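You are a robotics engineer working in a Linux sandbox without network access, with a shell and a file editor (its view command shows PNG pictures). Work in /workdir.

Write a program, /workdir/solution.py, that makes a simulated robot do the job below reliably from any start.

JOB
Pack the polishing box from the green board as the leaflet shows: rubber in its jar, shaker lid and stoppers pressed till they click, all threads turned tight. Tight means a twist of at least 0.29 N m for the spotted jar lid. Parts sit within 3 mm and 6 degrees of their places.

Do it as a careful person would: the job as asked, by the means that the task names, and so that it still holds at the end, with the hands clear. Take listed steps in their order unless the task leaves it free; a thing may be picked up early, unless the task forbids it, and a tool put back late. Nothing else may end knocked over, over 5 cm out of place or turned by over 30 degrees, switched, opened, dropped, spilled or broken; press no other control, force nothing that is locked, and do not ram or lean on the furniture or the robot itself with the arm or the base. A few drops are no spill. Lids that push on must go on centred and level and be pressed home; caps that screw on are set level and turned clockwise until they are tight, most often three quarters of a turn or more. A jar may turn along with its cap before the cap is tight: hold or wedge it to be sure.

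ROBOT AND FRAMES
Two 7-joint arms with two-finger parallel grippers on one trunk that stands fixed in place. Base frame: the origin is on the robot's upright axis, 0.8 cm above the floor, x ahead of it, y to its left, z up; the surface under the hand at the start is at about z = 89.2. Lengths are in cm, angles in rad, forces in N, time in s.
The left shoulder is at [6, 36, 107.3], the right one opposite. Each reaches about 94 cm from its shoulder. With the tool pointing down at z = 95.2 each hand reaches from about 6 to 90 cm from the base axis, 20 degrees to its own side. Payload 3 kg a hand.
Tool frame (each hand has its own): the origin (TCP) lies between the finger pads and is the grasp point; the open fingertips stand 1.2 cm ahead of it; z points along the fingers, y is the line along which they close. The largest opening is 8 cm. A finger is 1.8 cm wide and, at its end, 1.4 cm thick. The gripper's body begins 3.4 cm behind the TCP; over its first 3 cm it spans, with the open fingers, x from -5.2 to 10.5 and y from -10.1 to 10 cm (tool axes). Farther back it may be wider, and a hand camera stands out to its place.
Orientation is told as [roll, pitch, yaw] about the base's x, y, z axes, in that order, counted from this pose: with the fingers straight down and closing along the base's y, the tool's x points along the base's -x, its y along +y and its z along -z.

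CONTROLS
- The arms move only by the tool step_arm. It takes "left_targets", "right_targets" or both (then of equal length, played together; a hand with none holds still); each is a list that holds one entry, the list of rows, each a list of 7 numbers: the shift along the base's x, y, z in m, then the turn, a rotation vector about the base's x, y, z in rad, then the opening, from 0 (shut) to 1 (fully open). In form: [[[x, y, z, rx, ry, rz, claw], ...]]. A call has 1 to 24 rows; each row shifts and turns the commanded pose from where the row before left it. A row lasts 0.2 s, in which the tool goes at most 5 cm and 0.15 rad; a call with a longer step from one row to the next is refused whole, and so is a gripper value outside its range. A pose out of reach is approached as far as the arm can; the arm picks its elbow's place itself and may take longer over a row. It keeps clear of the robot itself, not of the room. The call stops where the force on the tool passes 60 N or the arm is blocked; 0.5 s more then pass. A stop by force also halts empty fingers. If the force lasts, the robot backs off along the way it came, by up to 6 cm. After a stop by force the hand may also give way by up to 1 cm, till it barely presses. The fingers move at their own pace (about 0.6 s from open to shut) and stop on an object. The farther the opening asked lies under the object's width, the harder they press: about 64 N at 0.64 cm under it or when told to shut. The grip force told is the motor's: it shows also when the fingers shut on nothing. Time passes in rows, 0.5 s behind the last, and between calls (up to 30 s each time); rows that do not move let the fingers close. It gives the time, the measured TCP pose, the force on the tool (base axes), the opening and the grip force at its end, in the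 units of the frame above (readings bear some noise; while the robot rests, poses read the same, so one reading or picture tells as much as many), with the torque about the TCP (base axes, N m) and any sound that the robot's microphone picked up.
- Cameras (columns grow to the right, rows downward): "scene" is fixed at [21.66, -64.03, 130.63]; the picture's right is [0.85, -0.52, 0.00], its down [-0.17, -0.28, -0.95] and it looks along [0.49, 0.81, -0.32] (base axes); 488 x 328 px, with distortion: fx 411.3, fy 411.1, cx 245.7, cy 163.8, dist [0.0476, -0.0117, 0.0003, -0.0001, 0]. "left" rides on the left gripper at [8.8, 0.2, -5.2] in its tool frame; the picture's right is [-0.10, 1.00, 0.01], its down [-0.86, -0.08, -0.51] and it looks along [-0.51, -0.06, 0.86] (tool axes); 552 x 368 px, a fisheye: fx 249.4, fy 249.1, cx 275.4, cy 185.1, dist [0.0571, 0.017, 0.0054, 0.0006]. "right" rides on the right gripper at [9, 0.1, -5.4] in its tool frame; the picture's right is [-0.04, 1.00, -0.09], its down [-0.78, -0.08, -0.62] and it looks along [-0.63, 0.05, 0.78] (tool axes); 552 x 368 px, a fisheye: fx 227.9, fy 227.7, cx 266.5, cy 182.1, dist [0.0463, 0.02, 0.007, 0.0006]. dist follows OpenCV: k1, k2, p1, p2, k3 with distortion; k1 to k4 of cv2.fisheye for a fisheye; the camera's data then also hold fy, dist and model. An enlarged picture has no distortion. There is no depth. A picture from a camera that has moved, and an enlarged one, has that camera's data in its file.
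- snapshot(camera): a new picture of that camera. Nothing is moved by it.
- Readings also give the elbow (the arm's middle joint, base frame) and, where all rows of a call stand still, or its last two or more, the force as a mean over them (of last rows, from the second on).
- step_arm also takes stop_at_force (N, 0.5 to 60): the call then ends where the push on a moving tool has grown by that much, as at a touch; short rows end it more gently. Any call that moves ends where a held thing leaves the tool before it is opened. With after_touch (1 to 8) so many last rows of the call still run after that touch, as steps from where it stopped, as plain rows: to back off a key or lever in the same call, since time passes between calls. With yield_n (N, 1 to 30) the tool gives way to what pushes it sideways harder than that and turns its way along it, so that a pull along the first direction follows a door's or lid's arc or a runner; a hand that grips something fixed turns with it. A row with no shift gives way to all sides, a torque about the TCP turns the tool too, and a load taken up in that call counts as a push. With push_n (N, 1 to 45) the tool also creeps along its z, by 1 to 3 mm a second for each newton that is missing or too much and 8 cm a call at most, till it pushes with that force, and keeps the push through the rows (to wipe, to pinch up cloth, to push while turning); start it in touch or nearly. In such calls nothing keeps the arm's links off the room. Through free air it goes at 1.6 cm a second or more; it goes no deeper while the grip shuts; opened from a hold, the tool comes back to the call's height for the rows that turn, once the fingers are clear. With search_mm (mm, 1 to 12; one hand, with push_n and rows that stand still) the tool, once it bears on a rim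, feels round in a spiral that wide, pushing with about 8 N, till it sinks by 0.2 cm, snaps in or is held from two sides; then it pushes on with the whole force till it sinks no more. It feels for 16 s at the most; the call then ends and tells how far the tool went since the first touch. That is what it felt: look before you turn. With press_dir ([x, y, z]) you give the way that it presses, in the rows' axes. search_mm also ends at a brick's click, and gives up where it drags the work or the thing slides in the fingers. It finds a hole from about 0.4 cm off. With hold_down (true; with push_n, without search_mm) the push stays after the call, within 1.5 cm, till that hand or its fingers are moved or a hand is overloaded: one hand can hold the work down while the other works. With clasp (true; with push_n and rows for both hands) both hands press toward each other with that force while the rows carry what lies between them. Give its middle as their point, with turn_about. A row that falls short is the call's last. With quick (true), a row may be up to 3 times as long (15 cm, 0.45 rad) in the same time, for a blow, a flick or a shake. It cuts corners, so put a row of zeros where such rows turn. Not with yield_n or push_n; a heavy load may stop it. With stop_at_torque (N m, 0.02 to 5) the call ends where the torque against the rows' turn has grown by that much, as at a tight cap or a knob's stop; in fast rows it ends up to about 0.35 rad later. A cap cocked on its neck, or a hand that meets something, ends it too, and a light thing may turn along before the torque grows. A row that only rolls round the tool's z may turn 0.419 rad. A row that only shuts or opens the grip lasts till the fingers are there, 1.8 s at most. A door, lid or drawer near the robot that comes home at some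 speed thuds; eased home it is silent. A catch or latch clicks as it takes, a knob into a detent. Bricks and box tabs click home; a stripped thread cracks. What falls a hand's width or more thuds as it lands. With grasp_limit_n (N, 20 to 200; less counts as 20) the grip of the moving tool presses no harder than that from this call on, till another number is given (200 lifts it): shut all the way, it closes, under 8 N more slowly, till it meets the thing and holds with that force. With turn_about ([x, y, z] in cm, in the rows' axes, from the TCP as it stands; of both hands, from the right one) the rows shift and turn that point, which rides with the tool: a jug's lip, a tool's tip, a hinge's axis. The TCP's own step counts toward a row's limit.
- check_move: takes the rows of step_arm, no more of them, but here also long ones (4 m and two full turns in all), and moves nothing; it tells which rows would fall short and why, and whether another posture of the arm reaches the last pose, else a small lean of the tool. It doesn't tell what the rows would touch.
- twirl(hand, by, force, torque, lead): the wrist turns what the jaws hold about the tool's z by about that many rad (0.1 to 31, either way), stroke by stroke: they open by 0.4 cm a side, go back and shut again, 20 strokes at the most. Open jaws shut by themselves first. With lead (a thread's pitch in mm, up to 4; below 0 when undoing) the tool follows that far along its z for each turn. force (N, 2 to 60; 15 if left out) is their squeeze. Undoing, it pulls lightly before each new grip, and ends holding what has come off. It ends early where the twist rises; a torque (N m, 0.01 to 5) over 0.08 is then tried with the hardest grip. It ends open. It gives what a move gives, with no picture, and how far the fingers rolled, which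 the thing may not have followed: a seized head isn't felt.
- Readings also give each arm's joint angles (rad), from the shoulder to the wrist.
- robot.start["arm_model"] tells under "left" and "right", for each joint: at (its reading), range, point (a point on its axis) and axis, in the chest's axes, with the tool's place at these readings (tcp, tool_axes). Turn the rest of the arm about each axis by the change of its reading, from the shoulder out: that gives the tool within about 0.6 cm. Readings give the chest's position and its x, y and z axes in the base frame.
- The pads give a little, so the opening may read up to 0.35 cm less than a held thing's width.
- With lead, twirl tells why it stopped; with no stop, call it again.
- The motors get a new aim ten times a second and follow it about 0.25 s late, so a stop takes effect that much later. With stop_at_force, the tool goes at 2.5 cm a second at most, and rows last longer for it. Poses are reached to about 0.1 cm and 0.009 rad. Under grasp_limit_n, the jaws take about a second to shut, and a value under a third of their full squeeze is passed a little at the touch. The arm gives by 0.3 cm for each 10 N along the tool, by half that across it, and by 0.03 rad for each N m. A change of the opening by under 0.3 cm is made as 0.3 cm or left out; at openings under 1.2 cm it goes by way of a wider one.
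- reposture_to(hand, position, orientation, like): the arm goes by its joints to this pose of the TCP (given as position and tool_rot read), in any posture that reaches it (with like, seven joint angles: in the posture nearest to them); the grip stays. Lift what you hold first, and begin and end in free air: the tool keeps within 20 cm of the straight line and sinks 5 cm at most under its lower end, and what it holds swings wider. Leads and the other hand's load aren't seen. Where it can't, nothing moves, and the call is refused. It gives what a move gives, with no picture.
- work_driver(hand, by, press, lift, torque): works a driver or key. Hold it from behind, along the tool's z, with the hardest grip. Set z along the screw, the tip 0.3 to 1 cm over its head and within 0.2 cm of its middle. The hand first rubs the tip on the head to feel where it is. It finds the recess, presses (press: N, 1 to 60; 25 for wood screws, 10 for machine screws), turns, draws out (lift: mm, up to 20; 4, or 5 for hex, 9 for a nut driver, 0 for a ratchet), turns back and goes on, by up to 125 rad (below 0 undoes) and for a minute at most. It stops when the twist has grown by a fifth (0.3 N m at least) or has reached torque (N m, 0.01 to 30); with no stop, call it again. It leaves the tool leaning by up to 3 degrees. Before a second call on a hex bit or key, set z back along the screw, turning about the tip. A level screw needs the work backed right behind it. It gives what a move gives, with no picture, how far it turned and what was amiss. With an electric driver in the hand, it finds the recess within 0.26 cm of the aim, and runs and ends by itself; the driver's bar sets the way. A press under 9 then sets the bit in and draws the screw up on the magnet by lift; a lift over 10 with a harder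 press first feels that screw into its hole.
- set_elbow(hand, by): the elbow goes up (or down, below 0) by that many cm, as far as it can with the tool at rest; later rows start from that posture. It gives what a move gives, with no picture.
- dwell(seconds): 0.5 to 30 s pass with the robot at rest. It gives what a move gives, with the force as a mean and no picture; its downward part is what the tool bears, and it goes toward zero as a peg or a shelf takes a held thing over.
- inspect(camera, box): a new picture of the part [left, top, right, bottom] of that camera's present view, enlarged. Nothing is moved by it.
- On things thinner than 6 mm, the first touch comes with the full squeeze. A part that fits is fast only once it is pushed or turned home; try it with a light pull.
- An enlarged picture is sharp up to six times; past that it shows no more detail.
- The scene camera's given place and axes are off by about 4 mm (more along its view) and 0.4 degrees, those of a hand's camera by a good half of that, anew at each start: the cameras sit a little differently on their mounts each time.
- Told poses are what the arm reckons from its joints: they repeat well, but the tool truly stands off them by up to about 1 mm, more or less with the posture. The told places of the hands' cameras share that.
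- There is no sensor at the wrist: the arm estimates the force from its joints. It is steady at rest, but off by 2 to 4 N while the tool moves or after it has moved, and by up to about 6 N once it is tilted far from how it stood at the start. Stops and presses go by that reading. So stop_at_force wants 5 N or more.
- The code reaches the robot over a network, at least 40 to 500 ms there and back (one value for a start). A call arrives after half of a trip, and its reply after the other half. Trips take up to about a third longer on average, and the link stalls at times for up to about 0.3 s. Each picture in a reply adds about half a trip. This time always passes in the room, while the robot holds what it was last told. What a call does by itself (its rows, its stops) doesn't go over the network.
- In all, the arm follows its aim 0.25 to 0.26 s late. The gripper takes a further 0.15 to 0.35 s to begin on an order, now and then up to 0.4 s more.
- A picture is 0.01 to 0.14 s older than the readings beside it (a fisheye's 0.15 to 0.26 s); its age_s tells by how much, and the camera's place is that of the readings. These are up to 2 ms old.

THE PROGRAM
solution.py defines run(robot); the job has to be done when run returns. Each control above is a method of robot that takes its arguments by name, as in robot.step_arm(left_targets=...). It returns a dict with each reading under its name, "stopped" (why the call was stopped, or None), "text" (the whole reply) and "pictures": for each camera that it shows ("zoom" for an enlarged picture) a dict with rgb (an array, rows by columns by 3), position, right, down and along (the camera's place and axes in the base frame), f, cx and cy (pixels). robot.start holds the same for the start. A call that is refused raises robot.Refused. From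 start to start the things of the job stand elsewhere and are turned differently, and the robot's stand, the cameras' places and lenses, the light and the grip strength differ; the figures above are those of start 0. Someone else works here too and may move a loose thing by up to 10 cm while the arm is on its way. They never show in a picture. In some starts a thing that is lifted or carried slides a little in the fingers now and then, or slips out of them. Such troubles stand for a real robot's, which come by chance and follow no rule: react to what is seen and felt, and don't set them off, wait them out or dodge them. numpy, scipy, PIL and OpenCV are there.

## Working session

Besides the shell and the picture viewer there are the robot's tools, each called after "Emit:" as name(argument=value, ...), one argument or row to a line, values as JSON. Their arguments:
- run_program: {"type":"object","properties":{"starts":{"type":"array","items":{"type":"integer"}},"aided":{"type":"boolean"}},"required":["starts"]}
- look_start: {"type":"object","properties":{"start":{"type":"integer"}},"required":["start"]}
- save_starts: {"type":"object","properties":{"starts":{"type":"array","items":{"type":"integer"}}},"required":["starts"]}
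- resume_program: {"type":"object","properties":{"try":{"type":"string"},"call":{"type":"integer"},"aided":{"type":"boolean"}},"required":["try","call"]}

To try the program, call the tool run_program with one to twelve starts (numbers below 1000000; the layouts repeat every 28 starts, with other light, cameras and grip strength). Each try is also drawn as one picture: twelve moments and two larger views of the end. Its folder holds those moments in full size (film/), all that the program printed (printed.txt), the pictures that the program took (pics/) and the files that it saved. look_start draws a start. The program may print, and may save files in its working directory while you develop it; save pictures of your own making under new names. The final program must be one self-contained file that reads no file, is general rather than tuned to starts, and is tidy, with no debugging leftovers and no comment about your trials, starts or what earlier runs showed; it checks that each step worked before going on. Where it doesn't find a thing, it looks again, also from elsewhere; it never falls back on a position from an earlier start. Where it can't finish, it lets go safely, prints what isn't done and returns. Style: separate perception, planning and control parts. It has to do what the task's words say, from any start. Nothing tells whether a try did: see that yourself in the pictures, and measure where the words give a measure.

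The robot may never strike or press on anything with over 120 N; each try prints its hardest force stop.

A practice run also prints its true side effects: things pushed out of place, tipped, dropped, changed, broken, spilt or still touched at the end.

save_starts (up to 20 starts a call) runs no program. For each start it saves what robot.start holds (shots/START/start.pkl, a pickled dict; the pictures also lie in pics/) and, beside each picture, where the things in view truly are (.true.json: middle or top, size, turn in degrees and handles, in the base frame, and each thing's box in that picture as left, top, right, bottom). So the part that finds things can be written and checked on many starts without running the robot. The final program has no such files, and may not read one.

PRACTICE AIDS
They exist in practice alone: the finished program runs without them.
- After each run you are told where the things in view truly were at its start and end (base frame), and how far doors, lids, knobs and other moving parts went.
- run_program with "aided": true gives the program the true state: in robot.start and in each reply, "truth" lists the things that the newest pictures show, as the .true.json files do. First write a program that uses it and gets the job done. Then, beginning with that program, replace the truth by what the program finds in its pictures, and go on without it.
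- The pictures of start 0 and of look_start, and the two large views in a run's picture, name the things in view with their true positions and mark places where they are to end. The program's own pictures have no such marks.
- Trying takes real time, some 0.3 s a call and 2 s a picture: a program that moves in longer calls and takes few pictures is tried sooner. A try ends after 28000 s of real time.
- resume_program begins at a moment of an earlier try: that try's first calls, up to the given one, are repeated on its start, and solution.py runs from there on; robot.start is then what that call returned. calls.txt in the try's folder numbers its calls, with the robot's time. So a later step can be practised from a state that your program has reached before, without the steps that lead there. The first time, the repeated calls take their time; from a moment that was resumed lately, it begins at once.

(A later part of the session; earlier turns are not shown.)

```bash
cd /workdir && cat src/70_hand.py src/72_lookout.py
```

```text
# ======================================================================================
# Control
# ======================================================================================

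class Setback(Exception):
    """A step did not go as planned; the caller looks again and retries."""


SAG = 1.2


class Hand:
    """Drives one arm and its camera."""

    def __init__(self, robot, readings, name):
        self.robot, self.readings, self.name = robot, readings, name
        self.model = ArmModel(robot.start["arm_model"][name], np.array(readings["chest position"]))
        self.lens = View(robot.start["pictures"][name])
        self.mount = self.pose.inverse() * self.lens.told
        self.lens_offset = Pose()
        self.aim, self.opening = self.pose, min(self.width, WIDEST)
        self.home = Pose(self.model.shoulder + [32, 16 * self.model.side, 15], DOWN)
        self.first_joints, self.clicked = self.reading("joint angles"), False

    def reading(self, key):
        return np.array(self.readings[f"{self.name}_{key}"], float)

    @property
    def pose(self):
        return Pose(self.reading("position"), Rotation.from_euler("xyz", self.reading("tool_rot")).as_matrix() @ DOWN)

    @property
    def force(self):
        return self.reading("ft_force")

    @property
    def twist(self):
        return -self.reading("moment") @ self.pose.axis

    @property
    def width(self):
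        return float(self.reading("grip_width"))

    @property
    def sag(self):
        return self.model.sag(self.pose, self.reading("elbow"))

    @property
    def is_parked(self):
        return self.pose.is_near(self.home, 2, 0.2)

    @property
    def cloud(self):
        return np.vstack([BODY_CLOUD, cloud_of(finger_boxes(self.width) + finger_boxes(self.opening), 1.0)])

    def order(self, control, **arguments):
        """Calls one of the robot's controls and takes over the readings."""
        try:
            reply = getattr(self.robot, control)(**arguments)
        except self.robot.Refused as refusal:
            raise Setback(f"the robot refused an order ({refusal})") from refusal
        self.readings.update(reply)
        return reply

    def raise_elbow(self):
        """Brings the elbow, which wanders as the arm moves, back up to where the plans take it to be."""
        joints = self.reading("joint angles")
        if joints[3] < self.model.straight - 0.05:
            self.reposture(joints + np.array([0, -0.4, 0, 0.8, 0, -0.4, 0]))
        if self.sag > SAG:
            self.order("set_elbow", hand=self.name, by=float(self.sag))

    def reposture(self, joints):
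        """Brings the arm as near to these joint angles as the tool's pose allows; the tool swings about on the way."""
        self.order("reposture_to", hand=self.name, position=self.reading("position").tolist(),
                   orientation=self.reading("tool_rot").tolist(), like=joints.tolist())
        self.aim = self.pose

    def rows(self, poses):
        """The rows that lead from the commanded pose through these poses."""
        return [[*((b.p - a.p) / 100).tolist(), *rotvec_of(b.R @ a.R.T).tolist(), float(self.opening / WIDEST)]
                for a, b in zip([self.aim] + poses, poses)]

    def reaches(self, *legs):
        """Whether the arm can go along these runs of poses from where it is."""
        legs = [leg for leg in legs if leg]
        poses = [pose for leg in legs for pose in leg[::-int(np.ceil(len(leg) / (24 // len(legs))))][::-1]]
        try:
            reply = self.robot.check_move(**{f"{self.name}_targets": [self.rows(poses)]})
        except self.robot.Refused:
            return False
        return "every row is in reach" in reply["text"]

    def send(self, poses, **options):
        """Plays up to 24 poses, one a row; tells whether they ran through."""
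        reply = self.order("step_arm", **{f"{self.name}_targets": [self.rows(poses)]}, **options)
        self.clicked |= bool(re.search(r"heard:.*(click|snap)", reply["text"]))
        self.aim = self.pose if reply["stopped"] or "push_n" in options else poses[-1]
        unloaded = norm(self.force) < 8
        if unloaded and not self.aim.is_near(self.pose, 0.35, 0.03):
            self.aim = self.pose
        return not reply["stopped"] and ("out of reach" not in reply["text"] or poses[-1].is_near(self.pose, 0.6, 0.06))

    def follow(self, poses, stride=4.0, rest=0, **options):
        """Goes through the poses, by at most stride cm a row, then rests for so many rows."""
        fine = []
        for a, b in zip([self.aim] + poses, poses):
            count = max(norm(b.p - a.p) / stride, norm(rotvec_of(b.R @ a.R.T)) / 0.148, 1)
            fine += [a.toward(b, t) for t in steps(0, 1, 1 / count)[1:]]
        fine += fine[-1:] * rest
        return all(self.send(fine[i:i + 24], **options) for i in range(0, len(fine), 24))

    def go(self, poses, stride=4.0, rest=0):
        """Goes through free air."""
        arrived = self.follow(poses, stride, rest) and norm(self.force) < 2.3 * TOUCH
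        self.raise_elbow()
        if not arrived:
            raise Setback(f"the {self.name} arm stopped on its way")

    def settle(self, target, within=0.05):
        """Trims the commanded pose till the measured one lies on the target; its height matters less."""
        for gain in (1.0, 0.8, 0.6, 0.6):
            if self.pose.is_near(target, 0.2, 0.013) and norm((target.p - self.pose.p)[:2]) < within:
                return
            trimmed = self.aim.turned(target.R @ self.pose.R.T).shifted(target.p - self.pose.p)
            self.go([self.aim.toward(trimmed, gain)], 0.5, 1)

    def feel(self, shift, *contacts):
        """Goes by this shift unless it touches something, slowly where that is likely; tells how much is left."""
        way, length, start, marks = unit(shift), norm(shift), self.pose, [0.0]
        while marks[-1] < length:
            marks.append(min(marks[-1] + (0.12 if any(-0.7 < marks[-1] - at < 0.35 for at in contacts) else 0.4), length))
        self.follow([self.aim.shifted(mark * way) for mark in marks[1:]], stop_at_force=TOUCH)
        return length - (self.pose.p - start.p) @ way

    def push(self, force, rows=4, **options):
        """Pushes straight down."""
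        return self.send([self.aim] * rows, push_n=force, press_dir=[0, 0, -1], **options)

    def bear(self, force, lowest):
        """Eases the push on what the hand holds to this force, by the arm's give, unless it sinks below lowest."""
        for _ in range(8):
            lacking = force + self.force
            if norm(lacking) > 3.5 and self.pose.p[2] > lowest:
                self.send([self.aim.shifted(min(0.035 * norm(lacking), 0.7) * unit(lacking))] * 2)

    def open(self, opening):
        self.opening = min(opening, WIDEST)
        self.send([self.aim] * 2)

    def grip(self, force):
        self.opening = 0.0
        self.send([self.aim] * 3, grasp_limit_n=force)

    def picture(self, target, radius):
        """An enlarged picture of the ball round the target."""
        camera = self.pose * self.mount
        centre, distance = self.lens.project(target, camera), norm(target - camera.p)
        half = max(self.lens.focal[0] * np.arctan(radius / distance), 46)
        centre = centre.clip(half / 2, self.lens.size - half / 2)
        low, high = np.maximum(centre - half, 0), np.minimum(centre + half, self.lens.size)
        reply = self.robot.inspect(camera=self.name, box=[int(v) for v in (*low, *high)])
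        view = View(reply["pictures"]["zoom"], self.name, None, self.width, distance)
        view.tool, view.pose = view.told * self.mount.inverse(), view.told * self.lens_offset
        return view

    def wide_picture(self):
        return View(self.robot.snapshot(camera=self.name)["pictures"][self.name], self.name, self.pose, self.width)


class Body:
    """Both arms: one works while the other waits aside."""

    def __init__(self, robot, scene):
        self.scene, readings = scene, dict(robot.start)
        self.hands = {name: Hand(robot, readings, name) for name in HANDS}
        self.arms = {name: hand.model for name, hand in self.hands.items()}

    @property
    def working(self):
        return min(self.hands.values(), key=lambda hand: hand.is_parked)

    def heard_click(self):
        """Whether something has clicked since this was last asked."""
        heard = any(hand.clicked for hand in self.hands.values())
        for hand in self.hands.values():
            hand.clicked = False
        return heard

    def airspace(self):
        """The relief that an empty hand keeps above: higher than any part, wherever that may be."""
        return Relief(self.scene, floor=CRUISE)

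    def way(self, hand, end):
        return route(hand.model, self.airspace(), hand.aim, end, hand.cloud)

    def rise(self, hand):
        hand.follow(self.way(hand, hand.aim)[0], 2.0)
        hand.raise_elbow()

    def park(self, hand):
        if not hand.is_parked:
            hand.go(sum(self.way(hand, hand.home), []))

    def choose(self, name):
        """Gives this hand the table to itself."""
        for other in set(HANDS) - {name}:
            self.park(self.hands[other])
        hand = self.hands[name]
        if hand.sag > 2 * SAG:
            self.park(hand)
            with suppress(Setback):
                hand.reposture(hand.first_joints)
        return hand

    def nearest(self, point):
        return min(HANDS, key=lambda name: norm(point - self.arms[name].shoulder))

    def look(self, hand, target, radius, distance, sight, like=None):
        """Goes to where the hand sees the target about along sight, and takes a picture."""
        hand.opening, insist = 0.0, 0.25 if like is None else 2.0
        like = hand.aim.R if like is None else like
        for pose in viewpoints(hand.model, hand.mount, self.airspace(), target, distance, sight, like, insist)[:30:2]:
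            legs = self.way(hand, pose)
            if hand.reaches(*legs):
                hand.go(sum(legs, []), rest=2)
                return hand.picture(target, radius)
        raise Setback(f"the {hand.name} hand finds no place to look from")


class Lookout:
    """Carries the cameras about and keeps the scene up to date."""

    OUTSKIRTS = [(-26, 2), (26, -2), (0, -16), (36, -20), (-36, -16), (38, 18), (-34, 20), (0, 4)]

    def __init__(self, body, scene):
        self.body, self.scene = body, scene

    def survey(self, pictures):
        """Finds the box, how the cameras sit, the leaflet, the parts and what else stands about."""
        scene, areas = self.scene, []
        first = self.spot_box([View(picture) for picture in pictures.values()])
        self.feel_deck(first)
        for name in sorted(HANDS, key=lambda name: name != first.name):
            hand = self.body.choose(name)
            views = [self.view_box(hand, *angle) for angle in ((1.1, 33), (-0.2, 26), (-1.5, 30), (-2.8, 34))]
            hand.lens_offset, box = calibrate(views, scene.box)
            scene.place_box(box)
            areas.append(self.view_area(scene.box.apply([-26 * hand.model.side, 2 * hand.model.side, 0]), name))
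        views = sum(areas, [])
        scene.leaflet = find_leaflet(views, scene.leaflet) or scene.leaflet
        doubtful = []
        for part in scene.parts:
            score, pose = Finder(scene, part, views).search()
            part.pose = pose if score > FAINT else None
            doubtful += [part] * bool(score < SURE)
        for part in doubtful:
            self.locate(part)
        scene.clutter = np.vstack([find_clutter(scene, views) for views in areas])

    def spot_box(self, wide):
        """Finds the box roughly, from other places too if need be; gives the hand that saw it."""
        for name, across in ((None, 0), ("right", -10), ("left", 10), ("right", -40), ("left", 40)):
            if name:
                hand = self.body.choose(name)
                hand.go(sum(self.body.way(hand, Pose([50, across, 130], DOWN)), []), rest=2)
                wide.append(hand.wide_picture())
            guess = find_baize(wide, BOARD_HEIGHT)
            if guess:
                self.scene.place_box(guess)
                hand = self.body.choose(self.body.nearest(guess.p))
                box = find_box(self.view_box(hand, -0.2, 33), guess)
                if box:
                    self.scene.place_box(box)
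                    return hand
        raise Setback("the box was not found")

    def feel_deck(self, hand):
        """Finds the box's height by touching its deck."""
        box = self.scene.box
        spot = box.apply([-2 * hand.model.side, 0, DECK + TIP + 2])
        hand.go(sum(self.body.way(hand, Pose(spot, tool_axes(0 * Z, heading_of(spot - hand.model.shoulder)))), []), rest=1)
        if hand.feel(-4 * Z, 1.2, 2, 2.8) < 0.3:
            raise Setback("the deck of the box was not felt")
        self.scene.place_box(Pose([*box.p[:2], hand.pose.p[2] - TIP - DECK], box.R))

    def view_box(self, hand, spin, distance):
        middle = self.scene.box.apply(DECK * Z)
        heading = heading_of(middle - hand.model.shoulder)
        axes = tool_axes(-0.15 * level(heading + np.pi / 2), heading + hand.model.side * spin)
        return self.body.look(hand, middle, 14, distance, axes @ GAZE, axes)

    def follow_box(self):
        """Finds box and board anew after they may have been pushed."""
        scene, hand = self.scene, self.body.working
        for spin in (-0.2, 1.1, -1.5):
            box = track_frame(scene, scene.box, box_edges(scene, 0.15), self.view_box(hand, spin, 33))
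            board = track_frame(scene, scene.board, board_edges(0.15), hand.picture(scene.board.p, 34))
            if box and board:
                return scene.shift(board, box)
        raise Setback("the box was lost from sight")

    def view_area(self, middle, name=None, radius=23, distance=42):
        """Three views of an area from different directions."""
        hand = self.body.choose(name or self.body.nearest(middle))
        sights = np.array([[0, 0, -1], [0.42, 0.25, -1], [-0.2, 0.5, -1]]) * [hand.model.side, 1, 1]
        return [self.body.look(hand, middle, radius, distance, self.scene.board.R @ sight) for sight in sights]

    def examine(self, part, place):
        """Looks for the part closely at this place; gives the best match and its pose."""
        return Finder(self.scene, part, self.view_area(place, None, 13, 30)).search()

    def sightings(self, part):
        """Close looks for the part: where it was last, round there, then all over the table."""
        last = [] if part.pose is None else [np.r_[part.pose.p[:2], self.scene.ground(part.pose.p[None]) + 1]]
        yield from (self.examine(part, place) for place in last)
        for middle in last + [self.scene.board.apply([*place, 0]) for place in self.OUTSKIRTS]:
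            score, pose = Finder(self.scene, part, self.view_area(middle)).search()
            if score > FAINT:
                yield self.examine(part, pose.p)

    def locate(self, part):
        """Finds the part anew: at the first sighting that is likely enough after its mishaps, or else at the best one."""
        best = FAINT, None
        for sighting in self.sightings(part):
            best = max(best, sighting, key=lambda pair: pair[0])
            if best[0] > min(LIKELY + 0.07 * len(part.mishaps), SURE):
                break
        if best[1] is None:
            raise Setback(f"the {part.kind.name} was not found")
        self.scene.place_part(part, best[1])

    def confirm(self, part, depth):
        """Checks by eye that a part that was felt to go into its seat, by depth, is there; else finds where it is."""
        hand = self.body.working
        if Finder(self.scene, part, [hand.picture(part.pose.p, 8)], True).shows_down(depth):
            return
        views = self.view_area(part.pose.p, hand.name, 13, 30)
        if not Finder(self.scene, part, views, True).shows_down(depth):
            score, pose = Finder(self.scene, part, views).search()
            part.pose = pose if score > LIKELY else part.pose

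    def review(self):
        """Looks the box over; a part that has left its place counts as not packed."""
        scene = self.scene
        views = self.view_area(scene.box.apply(DECK * Z), self.body.working.name, 17, 36)
        hosts = [step.host for step in scene.done]
        for part in scene.parts:
            step = part.packed
            if step and part.kind not in (RUBBER, *hosts) and not Finder(scene, part, views, True).shows_down(2 * step.depth):
                part.packed = None
                self.locate(part)
                part.packed = step if scene.is_seated(step, part.pose) else None
```

```bash
cd /workdir && cat src/74_handler.py src/76_finish.py src/78_job.py
```

```text
class Shifted(Setback):
    """The part lies otherwise than was planned for; the scene already tells how."""


class Handling:
    """One move of one part, as a hand carries it out."""

    def __init__(self, body, scene, move):
        self.body, self.scene, self.move, self.part = body, scene, move, move.part
        self.hand = body.choose(move.reaches[0].hand)
        self.relief = Relief(scene, self.part)
        self.bumped = False

    def is_possible(self):
        """Whether the fingers' ways in and out are free, and the arm itself agrees that it gets to the pick and the place."""
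        hand, (pick, place) = self.hand, (reach.tool for reach in self.move.reaches[:2])
        for reach in self.move.reaches[:2]:
            way = [reach.tool.shifted(height * retreat_of(reach.tool)) for height in (0.6, 1.2, 2.0, 3.0)]
            if self.relief.room(hand.model, *stack(way), reach.opening).min() < LEAST_ROOM:
                return False
        up, across, down = self.body.way(hand, pick)
        lift, over, lower = route(hand.model, self.relief, pick, place, self.laden(pick.inverse() * self.part.pose))
        return hand.reaches(up + across, down[-2:] + lift[-1:], over, lower)

    def laden(self, held):
        return np.vstack([self.hand.cloud, held.apply(self.part.kind.shape.skin[::15])])

    def approach(self, opening):
        """Hovers over the part, having checked on the way how it lies; gives the tool's pose at the part."""
        hand, part, reach = self.hand, self.part, self.move.reaches[0]
        planned, back = part.pose, retreat_of(reach.tool)
        height = planned.apply(part.kind.shape.skin)[:, 2].max() + 2.4 - reach.tool.p[2]
        hand.opening = opening
        up, across, down = self.body.way(hand, reach.tool.shifted(height * back))
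        views = []
        for poses, radius in ((up + across, 12), (down, 7)):
            hand.go(poses, rest=2)
            views.append(hand.picture(planned.p, radius))
            pose = Finder(self.scene, part, views, True).recheck()
            if pose is None:
                part.mishaps += (reach.tool,)
                raise Setback(f"the {part.kind.name} is not where it was")
        part.pose = Pose(pose.p, part.kind.shape.aligned(pose.R, planned.R))
        centred = part.pose * planned.inverse() * reach.tool
        for tool in (centred.toward(reach.tool, share) for share in (0, 0.5, 1) if part.pose.is_near(planned, 0.8, 0.3)):
            way = stack([tool.shifted(rise * back) for rise in steps(0, height, 1)])
            room = min(*self.relief.room(hand.model, *way, opening), hand.model.postures(*way).spare[0])
            if room >= 0 and tool.is_near(centred, 0.13, 0.07):
                hand.settle(tool.shifted(height * back), 0.08)
                return tool
        raise Shifted(f"the {part.kind.name} has shifted")


class Drag(Handling):
    """Slides the part along, with the shut fingertips on its top."""

    def run(self):
        hand, (start, end) = self.hand, (reach.tool for reach in self.move.reaches)
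        gap = norm(self.approach(0.0).p - hand.pose.p)
        self.bumped = hand.feel(-(gap + 0.6) * Z, gap) > 0.15
        if self.bumped:
            hand.follow([end.shifted(hand.aim.p - start.p)], 0.4, push_n=np.clip(hand.force[2] + 8, 5, 14), press_dir=[0, 0, -1])
        hand.follow([hand.aim.shifted(Z)], 0.5)
        self.body.rise(hand)


class Carry(Handling):
    """Takes the part, brings it to its seat and lets go; held is its pose in the tool's frame."""

    held = None

    def run(self):
        self.take()
        self.body.heard_click()
        self.part.carries += 1
        try:
            self.bring(self.move.seat, self.move.reaches[1].tool)
        except Setback:
            self.part.mishaps += (self.move.reaches[1].tool,)
            if self.holds():
                self.set_aside()
            raise

    def holds(self):
        return self.hand.opening == 0 and -0.6 < self.hand.width - self.move.grasp.width < 0.35

    def take(self):
        hand, part, reach = self.hand, self.part, self.move.reaches[0]
        tool = self.approach(widest_opening(self.relief, reach.tool, reach.opening, 2.4))
        shift = tool.p - hand.pose.p
        if hand.feel(shift, 1.1, norm(shift)) < 0.3:
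            self.held = squared(part.kind.shape, hand.pose.inverse() * part.pose, self.move.grasp)
            hand.grip(part.kind.squeeze)
        if not self.holds():
            part.mishaps += (tool,)
            self.release()
            raise Setback(f"the {part.kind.name} was missed")

    def regard(self, target, radius):
        """Measures how the part lies between the pads, in a picture that also shows the target."""
        if not self.holds():
            raise Setback(f"the {self.part.kind.name} slipped out")
        view = self.hand.picture(target, radius)
        self.held = Finder(self.scene, self.part, [view], True).in_hand(self.held, self.bumped)
        return view

    def haul(self, poses, stride=2.5):
        try:
            self.hand.go(poses, stride, 2)
        finally:
            self.part.pose = self.hand.pose * self.held

    def tool_for(self, pose, like):
        """The tool pose, turned about as like is, that puts the held part at this pose."""
        return Pose(pose.p, self.part.kind.shape.aligned(pose.R, like.R @ self.held.R)) * self.held.inverse()

    def bring(self, seat, place):
        """Lifts the part, carries it over the seat, lowers it in and lets go."""
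        hand, above = self.hand, (seat.depth + 0.9) * Z
        self.haul(route(hand.model, self.relief, hand.aim, place, self.laden(self.held))[0], 1.0)
        _, across, down = route(hand.model, self.relief, hand.aim, self.tool_for(seat.pose, place).shifted(above + 1.5 * Z), self.laden(self.held))
        self.haul(across + down)
        for _ in range(4):
            place = self.aim(seat, above)
            if self.lower(seat, place):
                self.part.pose = Pose(seat.pose.p, place.R @ self.held.R) if seat.step is None else seat.pose
                return self.release()
            self.bumped = True
            self.haul([hand.aim.shifted((place.p[2] - hand.pose.p[2] + 0.5) * Z + above)], 0.5)
        raise Setback(f"the {self.part.kind.name} did not go into its place")

    def aim(self, seat, above):
        """Brings the part to hover over the seat, as one picture shows both; gives the tool's pose at the seat."""
        hand = self.hand
        for _ in range(4):
            view = self.regard(self.part.pose.p - 0.4 * self.part.kind.shape.height * Z, 8)
            place = self.tool_for(sighted_place(self.scene, seat, view), hand.pose)
            room = self.relief.room(hand.model, *stack([place.shifted(above)]), hand.width)[0]
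            if room < -0.2 or not place.is_near(hand.pose, np.inf, 0.35):
                raise Setback(f"the {self.part.kind.name} has turned in the fingers")
            steady = place.shifted(above).is_near(hand.pose, 0.2, 0.04)
            hand.settle(place.shifted(above))
            self.part.pose = hand.pose * self.held
            if steady:
                break
        return place

    def lower(self, seat, place):
        """Lowers the part by feel, searching round where it catches; tells whether it came to bear at the right depth."""
        hand = self.hand
        if self.part.kind.soft and seat.step:
            stop = self.relief.finger_sinkage(*stack([place]), hand.width + 2 * GAP, 0.25)[0, 0] + 0.15
            return hand.feel((place.p[2] + np.clip(stop, 0, seat.short) - hand.pose.p[2]) * Z, 0.9) < 1
        left, highest = hand.pose.p[2] - place.p[2], seat.short + (min((seat.depth - seat.short) / 2, 0.6) or 0.6)
        leeway = 0.5 if seat.step and seat.step.host else 1.5
        if hand.feel(-(left + leeway + 0.3) * Z, left - seat.depth, left - seat.short, left + 0.4) < 0.15:
            return False
        for _ in range(2 if seat.depth else 0):
            caught = hand.pose.p[2]
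            if caught - place.p[2] > highest:
                self.bumped = True
                hand.push(12, search_mm=3)
            if caught - hand.pose.p[2] < 0.2:
                break
        off = hand.pose.p - place.p
        return hand.clicked or (-leeway < off[2] < highest and norm(off[:2]) < leeway)

    def release(self):
        hand = self.hand
        if hand.opening == 0:
            hand.open(widest_opening(self.relief, hand.pose, min(hand.width + 2 * GAP, WIDEST), 1.4))
        hand.follow([hand.aim.shifted(2 * retreat_of(hand.aim))], 0.7)
        self.body.rise(hand)

    def set_aside(self):
        """Puts the held part down wherever that can be done, or else back where it was."""
        hand = self.hand
        planner = Planner(self.scene, {hand.name: hand.model}, self.part, [Grasp(self.held.inverse(), hand.width, 0)])
        pick = self.move.reaches[0].tool
        try:
            self.bring(*planner.unloading(hand.name) or (Seat(pick * self.held, short=1.0), pick))
        finally:
            if self.holds():
                hand.feel(-CRUISE * Z)
                self.release()


TIGHT, PRESS = 0.29, 45.0
RUN_DOWN, NOTCH, ROCK, MOST_TILT, SLIP = 4.9, 0.04, 0.025, 0.32, 0.8


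class Closer:
    """Presses or screws home a part that has been set on its host."""

    def __init__(self, body, scene, part):
        self.body, self.scene, self.part = body, scene, part

    def approach(self, plans, opening):
        """Hovers over the first of the plans, each a hand and its poses, that the arm can carry out."""
        for name, poses in sorted(plans, key=lambda plan: self.body.hands[plan[0]].is_parked):
            hand = self.body.choose(name)
            hand.opening = opening
            legs = self.body.way(hand, poses[0].shifted(1.6 * Z))
            if hand.reaches(*legs, poses):
                hand.go(sum(legs, []), rest=1)
                hand.settle(poses[0].shifted(1.6 * Z), 0.08)
                return hand, poses
        raise Setback(f"no hand gets at the {self.part.kind.name}")

    def press(self):
        """Presses with the shut fingers till the part has clicked."""
        hand, _ = self.approach(presses(self.scene, self.body.arms, self.part), 0.0)
        if not 0.2 < hand.feel(-2.4 * Z, 1.1, 1.6) < 1.25:
            raise Setback(f"the {self.part.kind.name} is not on its place")
        clicked = False
        for force in (25, PRESS, PRESS, *[None] * 6):
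            if clicked or norm(hand.force) > 52:
                break
            if force:
                hand.push(force)
            else:
                hand.send([hand.aim.shifted(-0.12 * Z)] * 2)
            clicked = self.body.heard_click()
        hand.follow([hand.aim.shifted(3 * Z)], 0.7)
        if not clicked:
            raise Setback(f"the {self.part.kind.name} did not click")

    def screw(self):
        """Runs the lid down its thread, then tightens it till the twist is high enough."""
        turned = 0.0
        while turned < RUN_DOWN:
            hand, room = self.take_lid()
            while turned < RUN_DOWN and room >= 2 * STROKE:
                self.twist(hand, 2 * STROKE, 5, push_n=18, press_dir=[0, 0, -1])
                turned, room = turned + 2 * STROKE, room - 2 * STROKE
            self.leave_lid(hand)
        twists = [0.0]
        for push in (25, 16, 30, 20):
            twists.append(self.tighten(-push * Z))
            if twists[-1] > 1.6 * TIGHT or min(twists[-2:]) > 1.3 * TIGHT:
                return
        raise Setback(f"the {self.part.kind.name} did not get tight")

    def tighten(self, force):
        """Wedges the jar in its pocket and turns the lid on, notch by notch; gives the twist felt."""
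        hand, room = self.take_lid()
        before, lowest, twists = hand.twist, hand.pose.p[2] - SLIP, []
        self.wedge(hand, force, lowest)
        while len(twists) < min(room / NOTCH, 20) and hand.pose.p[2] > lowest:
            twists.append(self.twist(hand, NOTCH, 2))
            if np.mean(twists[-2:]) - before > 2 * TIGHT:
                break
        held = hand.pose.p[2] > lowest
        after = self.leave_lid(hand)
        return np.mean(twists[-2:]) - (before + after) / 2 if held else 0.0

    def wedge(self, hand, force, lowest):
        """Tilts the jar under this force till it binds in its pocket: along the jaws, toward the middle of the box."""
        way = turn(-4 * NOTCH * Z) @ hand.pose.R[:, 1]
        axis, moments = np.cross(Z, way) * np.sign(way @ (self.scene.box.p - hand.pose.p)), []
        hand.bear(force, lowest)
        while len(moments) < MOST_TILT / ROCK and hand.pose.p[2] > lowest:
            self.rock(hand, ROCK * axis)
            hand.bear(force, lowest)
            moments.append(-hand.reading("moment") @ axis)
            if len(moments) > 4 and moments[-1] > np.median(moments) + 0.55:
                return

    @staticmethod
    def rock(hand, rotvec):
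        """Tilts the jar by its lid, about its foot."""
        hand.send([hand.aim.turned(turn(rotvec), hand.aim.p - 0.8 * JAR.shape.height * Z)] * 2)

    def take_lid(self):
        """Grips the lid with all force; gives the hand and how far it can turn."""
        width = 2 * self.part.kind.shape.radius
        hand, poses = self.approach(strokes(self.scene, self.body.arms, self.part, width + 1.8), width + 1.8)
        stopped = hand.feel(poses[0].p - hand.pose.p, 1.6) > 0.3
        if not stopped:
            hand.grip(200)
        if stopped or abs(hand.width - width) > 0.4:
            hand.open(width + 1.8)
            raise Setback(f"the {self.part.kind.name} is not on its place")
        return hand, STROKE * (len(poses) - 1)

    @staticmethod
    def twist(hand, angle, rows, **options):
        """Turns clockwise in so many rows; gives the twist at the end."""
        hand.send([hand.aim.turned(turn(row / rows * angle * hand.pose.axis)) for row in range(1, rows + 1)], **options)
        return hand.twist

    def leave_lid(self, hand):
        """Rights the jar, eases off and lets go; gives the twist that the hand reads without a load."""
        lowest, lean = hand.pose.p[2] - SLIP, lean_and_spin(hand.pose.R)[0]
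        count = int(norm(lean) / (3 * ROCK))
        for _ in range(count):
            self.rock(hand, -lean / count)
            hand.bear(-18 * Z, lowest)
        hand.bear(-TOUCH * Z, lowest)
        hand.open(2 * self.part.kind.shape.radius + 1.8)
        idle = hand.twist
        hand.follow([hand.aim.shifted(2.5 * Z)], 0.7)
        return idle


class Packer:
    """Works through the leaflet, looking again and retrying after each setback."""

    def __init__(self, robot):
        self.scene = Scene()
        self.body = Body(robot, self.scene)
        self.lookout = Lookout(self.body, self.scene)

    def work(self):
        for _ in range(2):
            if self.scene.pending(STEPS):
                for group in GROUPS:
                    self.pack(group)
                self.lookout.review()

    def pack(self, group):
        """Does these steps, whose order is free."""
        for _ in range(20 * len(group)):
            if not self.scene.pending(group):
                return
            self.advance(self.scene.pending(group))
        raise Setback("too many setbacks")

    def next_handling(self, pairs):
        """The best move that brings the part of one of these pairs nearer to the place of its step."""
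        def urgency(pair):
            return self.scene.covers(WALLS, pair[1].pose.p), round(pair[1].pose.axis[2])

        for _ in range(3):
            for step, part in sorted(pairs, key=urgency, reverse=True):
                seat = Seat(self.scene.box * step.place, step.depth, step.short, step)
                for move in Planner(self.scene, self.body.arms, part).plan(seat):
                    handling = (Carry if move.grasp else Drag)(self.body, self.scene, move)
                    if handling.is_possible():
                        return handling
            self.lookout.locate(part)
            self.scene.trim_clutter(part.pose.p)
        raise Setback(f"no way was found to fetch the {part.kind.name}")

    def advance(self, pending):
        """Finishes a step whose part is in its place, or else moves a part."""
        pairs = [(step, part) for step in pending for part in self.scene.parts if part.kind is step.kind and not part.packed]
        for step, part in pairs:
            if self.scene.is_seated(step, part.pose):
                return self.attempt(part, lambda: self.finish(step, part))
        handling = self.next_handling(pairs)
        self.attempt(handling.part, lambda: self.carry_out(handling))

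    def attempt(self, part, action):
        try:
            action()
        except Shifted as setback:
            print(f"Planning anew: {setback}.")
        except Setback as setback:
            print(f"Looking again: {setback}.")
            self.lookout.follow_box()
            self.lookout.locate(part)

    def carry_out(self, handling):
        handling.run()
        if handling.bumped:
            self.lookout.follow_box()
        if handling.move.seat.step:
            self.lookout.confirm(handling.part, handling.move.seat.depth)
        else:
            handling.part.pose = handling.move.seat.pose
            self.lookout.locate(handling.part)

    def finish(self, step, part):
        """Closes the part if it is a lid or a stopper, and ticks off its step."""
        part.pose = self.scene.box * step.place
        if step.finish:
            getattr(Closer(self.body, self.scene, part), step.finish)()
        part.packed = step
        if step.finish == "screw":
            self.lookout.follow_box()

    def withdraw(self):
        for hand in self.body.hands.values():
            with suppress(Setback):
                self.body.park(hand)


def run(robot):
    packer = Packer(robot)
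    try:
        packer.lookout.survey(robot.start["pictures"])
        packer.work()
    except Setback as setback:
        print(f"Stopped: {setback}.")
    packer.withdraw()
    left = [step.name for step in packer.scene.pending(STEPS)]
    print("Not done: " + ", ".join(left) if left else "The box is packed.")
```

```bash
cd /workdir && cp -r src bak/src9 && awk 'length>120{print FILENAME":"FNR": "$0}' src/*.py; cat tools/ed.py; cat tools/build.py; grep -n "shows_down" exp/log.py
```

```text
src/25_kit.py:35: RACK_HOLES = [Level((x, -8.8), (1.2,), 0.4, 1.4) for x in (15.5, 19.5, 23.5)] + [Level((-25.5, -8.8), (1.05,), 0.1, 2.6)]
src/25_kit.py:118:             for height, offset, pitch in itertools.product(band.heights, band.offsets, np.radians(np.arange(-180, 180, 7.5))):
src/25_kit.py:152:                           (1.0, 3.9, "cloth"), (1.55, 4.8, "frill"), (1.55, 5.1, "frill"), (0, 4.9, "frill")], height=5.4),
src/25_kit.py:160:              [Band(1.3, (0, 6), (5.0, 5.5, 5.9), (0.0, 0.45, 0.8), 0.65), Band(1.3, (0, 6), (3.5, 4.8, 6.0), (0.95,), 0.65),
src/25_kit.py:205:         return Level(self.pocket.centre, size[:1] if isinstance(shape, Lathe) else size, self.place.p[2] + shape.height / 2)
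src/28_scene.py:18:         self.parts = [Part(kind) for kind in (SPIRIT, OIL, POLISH, JAR_LID, BLOCK, STICK, SHAKER, JAR, SHAKER_LID, BRUSH,
src/28_scene.py:89:             hidden |= crosses_box(frame.local(points), frame.local(eye), [*(centre - half), TABLE], [*(centre + half), area.height - 0.5])
src/30_view.py:108:             layers.append(cv2.GaussianBlur(cv2.dilate((255 * layer).astype(np.uint8), disc(slack - 1)), (0, 0), 0.5 * slack))
src/35_box.py:28:     return joined([area.edge(area.height, spacing) for area in RACKS] + [hole.edge(hole.rim, spacing) for hole in RACK_HOLES]
src/35_box.py:106:         inner, outer = (sample(view.smooth[..., 0], view.project(pose.apply((points + step * inward)[seen]) + shifts[:, None]))
src/35_box.py:131:         return np.concatenate([clear * np.sum((view.project(pose.apply(local), view.told * offset) - found) * across, -1)
src/40_parts.py:34:         view.maps["fixed"] = view.stencil(np.vstack([scene.frame(area).apply(area.edge(z, 0.05)[0]) for area, z in edges]), 0.15)
src/40_parts.py:127:             poses = (pose for votes, pose in guesses if votes > max(0.35 * self.kind.clarity, 0.7 * guesses[0][0]) and self.has_room(pose))
src/40_parts.py:129:                 score, pose = Finder(self.scene, self.part, [view for view in self.views if view.frames(pose.p)]).refine(pose)
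src/40_parts.py:140:         floors += [(area, area.height, area.covers(places - np.sign(places - area.centre))) for area in (BOARD, *RACKS, INSET)]
src/40_parts.py:141:         spots = np.vstack([self.scene.frame(area).apply(np.insert(places[these], 2, z, 1)) for area, z, these in floors])
src/40_parts.py:192:         poses = [self.scene.frame(hole) * Pose([*hole.centre, hole.height + self.kind.shape.height / 2]) for hole in HOLES]
src/40_parts.py:227:         scored += [(self.match(pose) * (0.9 if np.ptp(ground) > 0.1 and self.is_stable(pose) else 0.7), pose) for pose in slants]
src/40_parts.py:248:         seated, caught = (self.match(self.fit(pose.shifted(rise * Z), (0.1, 0.1, 0.1, 0.02, 0.02, 0.02))) for rise in (0, depth))
src/45_clutter.py:8:     points = points[(KDTree(known[::3]).query(points, distance_upper_bound=1.5)[0] > 1.2) & (points[:, 2] > scene.ground(points) + 0.8)]
src/45_clutter.py:20:         image = cv2.warpPerspective(np.log(cv2.blur(source.smooth[..., 0], (3, 3)) + 15), warp @ np.diag([2.0, 2.0, 1.0]),
src/45_clutter.py:22:         return image, local_mean(image), np.sqrt(np.maximum(local_mean(image ** 2) - local_mean(image) ** 2, 0) + 0.03 ** 2)
src/50_arm.py:98:         return [Pose(start.p + t * (end.p - start.p), tool_axes(lean0 + t * (lean1 - lean0), spin0 + t * (spin1 - spin0)))
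src/55_relief.py:18:             cv2.fillPoly(self.heights, [(rim - 0.5 * np.sign(rim - rim.mean(0)))[:, ::-1].astype(np.int32)], area.height)
src/55_relief.py:52:         return np.maximum(*(self.sinkage(p + side * half, R, FINGER_CLOUD * [1, side, 1], *margins) for side in (-1, 1)))
src/55_relief.py:56:         return np.any([self.finger_sinkage(p, R, width + share * (opening - width), 0)[0] > 0 for share in (0, 0.35, 0.7)], 0)
src/55_relief.py:66:         body = np.minimum(margins[:, None], -0.6 * self.sinkage(p[near], R[near], BODY_CLOUD, 0.5, 0.75, 1.0, 2.0)).max(0)
src/55_relief.py:68:         links = np.max([np.minimum(0.3 * margin ** 1.7, -0.4 * self.depth(cloud, margin).max(1)) for margin in (1.0, 2.0)], 0)
src/58_plan.py:75:     held = Pose(held.p, axes).turned(shortest_turn(axes @ planned.R[1], Y), PAD_MIDDLE * Z + (held.p[1] - planned.p[1]) * Y)
src/58_plan.py:105:             costs.append(np.where(room > LEAST_ROOM, strain + extra + 0.2 / room.clip(LEAST_ROOM) - 0.2, BLOCKED + 1 - room))
src/58_plan.py:118:             rise[these] = (self.relief.finger_sinkage(p[these], R[these], opening[these], 0.25)[0] + 0.17).clip(0, seat.short)
src/58_plan.py:128:         limits = np.c_[np.minimum(0.17, 0.4 / widths), np.minimum(0.25, 0.7 / widths), np.minimum(2, (WIDEST - widths) / 2 - 0.15),
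src/58_plan.py:136:             tried = (changes[k] + spread * random.standard_normal((480, 6)) * (random.random((480, 6)) < 0.6)).clip(-1, 1)
src/58_plan.py:140:             p = middles[k] - PAD_MIDDLE * R[:, :, 2] + aside[:, None] * R[:, :, 1] + ahead[:, None] * np.cross(R[:, :, 1], Z)
src/58_plan.py:144:             pinched = np.where(hindered, *(relief.pinches(p, R, opening, widths[k]) for relief in (self.cleared, self.relief)))
src/58_plan.py:185:         for height, places in ((0, grid(steps(-25, 25, 1), steps(-9, 9, 1))), (TABLE, grid(steps(-24, 35, 1), steps(-19, 6, 1)))):
src/58_plan.py:187:             rooms.append(cv2.distanceTransform(bare, cv2.DIST_L2, 5).reshape(-1)[self.relief.cells(*places.T)] * Relief.CELL)
src/58_plan.py:194:             appeal = np.where(room > 2, room.clip(0, 7) - 0.5 * (stretch - 76).clip(0) - 0.04 * norm(spots - self.part.pose.p), -np.inf)
src/58_plan.py:201:                     if appeal.max() > -5 and self.relief.depth(skin, 1.0).max() < 0.05 and np.ptp(self.scene.ground(skin)) < 0.05:
src/58_plan.py:225:                     moves += [replace(first, reaches=first.reaches + second.reaches, cost=first.cost + second.cost + detour)
src/58_plan.py:278:         moves = (move for pose in self.resting_poses(reserved) for move in self.carries(self.picks, self.seat_at(pose))[:4])
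src/60_route.py:45:     cost = postures.cost + 5 * angle_between(ATTITUDES @ GAZE, sight) + insist * angle_between(ATTITUDES[:, :, 0], like[:, 0])
src/60_route.py:61:              for options in (planner.options(hand, Seat(part.pose, 2.0)) for hand in arms) for row, grasp in enumerate(grasps)]
src/60_route.py:72:         runs, count = ndimage.label(np.isfinite(postures.cost) & (relief.room(arm, *stack(poses), opening) > LEAST_ROOM))
src/60_route.py:74:             plans.append((postures.cost.min() - 0.1 * np.sum(runs == run), hand, list(itertools.compress(poses, runs == run))))
src/70_hand.py:133:             marks.append(min(marks[-1] + (0.12 if any(-0.7 < marks[-1] - at < 0.35 for at in contacts) else 0.4), length))
src/72_lookout.py:54:         hand.go(sum(self.body.way(hand, Pose(spot, tool_axes(0 * Z, heading_of(spot - hand.model.shoulder)))), []), rest=1)
src/72_lookout.py:95:         """Finds the part anew: at the first sighting that is likely enough after its mishaps, or else at the best one."""
src/72_lookout.py:122:             if step and part.kind not in (RUBBER, *hosts) and not Finder(scene, part, views, True).shows_down(2 * step.depth):
src/74_handler.py:17:         """Whether the fingers' ways in and out are free, and the arm itself agrees that it gets to the pick and the place."""
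src/74_handler.py:47:         for tool in (centred.toward(reach.tool, share) for share in (0, 0.5, 1) if part.pose.is_near(planned, 0.8, 0.3)):
src/74_handler.py:64:             hand.follow([end.shifted(hand.aim.p - start.p)], 0.4, push_n=np.clip(hand.force[2] + 8, 5, 14), press_dir=[0, 0, -1])
src/74_handler.py:123:         _, across, down = route(hand.model, self.relief, hand.aim, self.tool_for(seat.pose, place).shifted(above + 1.5 * Z), self.laden(self.held))
src/74_handler.py:151:         """Lowers the part by feel, searching round where it catches; tells whether it came to bear at the right depth."""
src/78_job.py:44:         pairs = [(step, part) for step in pending for part in self.scene.parts if part.kind is step.kind and not part.packed]
def sub(path,*pairs):
    path='/workdir/'+path; s=open(path).read()
    for a,b in zip(pairs[::2],pairs[1::2]):
        assert s.count(a)==1,(path,s.count(a),a)
        s=s.replace(a,b)
    open(path,'w').write(s)
def between(path,a,b,new):
    path='/workdir/'+path; s=open(path).read(); i=s.index(a); j=s.index(b,i+1) if b else len(s)
    open(path,'w').write(s[:i]+new+s[j:])
import sys,glob
s=''.join(open(f).read() for f in sorted(glob.glob('/workdir/src/*.py')))
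open('/workdir/tools/sol.py','w').write(s)
if len(sys.argv)>1 and sys.argv[1]=='lib': sys.exit()
for f in sys.argv[1:]: s+='\n'+open(f).read()
open('/workdir/solution.py','w').write(s.rstrip()+'\n')
compile(s,'solution.py','exec')

import symtable,builtins
_s=open('/workdir/tools/sol.py').read(); _t=symtable.symtable(_s,'s','exec'); _def={x.get_name() for x in _t.get_symbols() if x.is_assigned() or x.is_imported()}; _used=set(); _def|={'size','self','shape'}
def _walk(t):
    _used.update(x.get_name() for x in t.get_symbols() if x.is_referenced() and (x.is_global() or t is _t))
    for c in t.get_children(): _walk(c)
_walk(_t)
if _used-_def-set(dir(builtins)): print('UNDEFINED',_used-_def-set(dir(builtins)))
if _def-_used-{'run'}: print('unused',_def-_used-{'run'})
92:hook(Finder,'shows_down',None,lambda r,f,s:f'{r} '+(f.kind.name+' ')*('review' in G.stack)+str(r2([f.match(f.fit(f.part.pose.shifted(z*Z),(.1,.1,.1,.02,.02,.02))) for z in (0,s)])))
```

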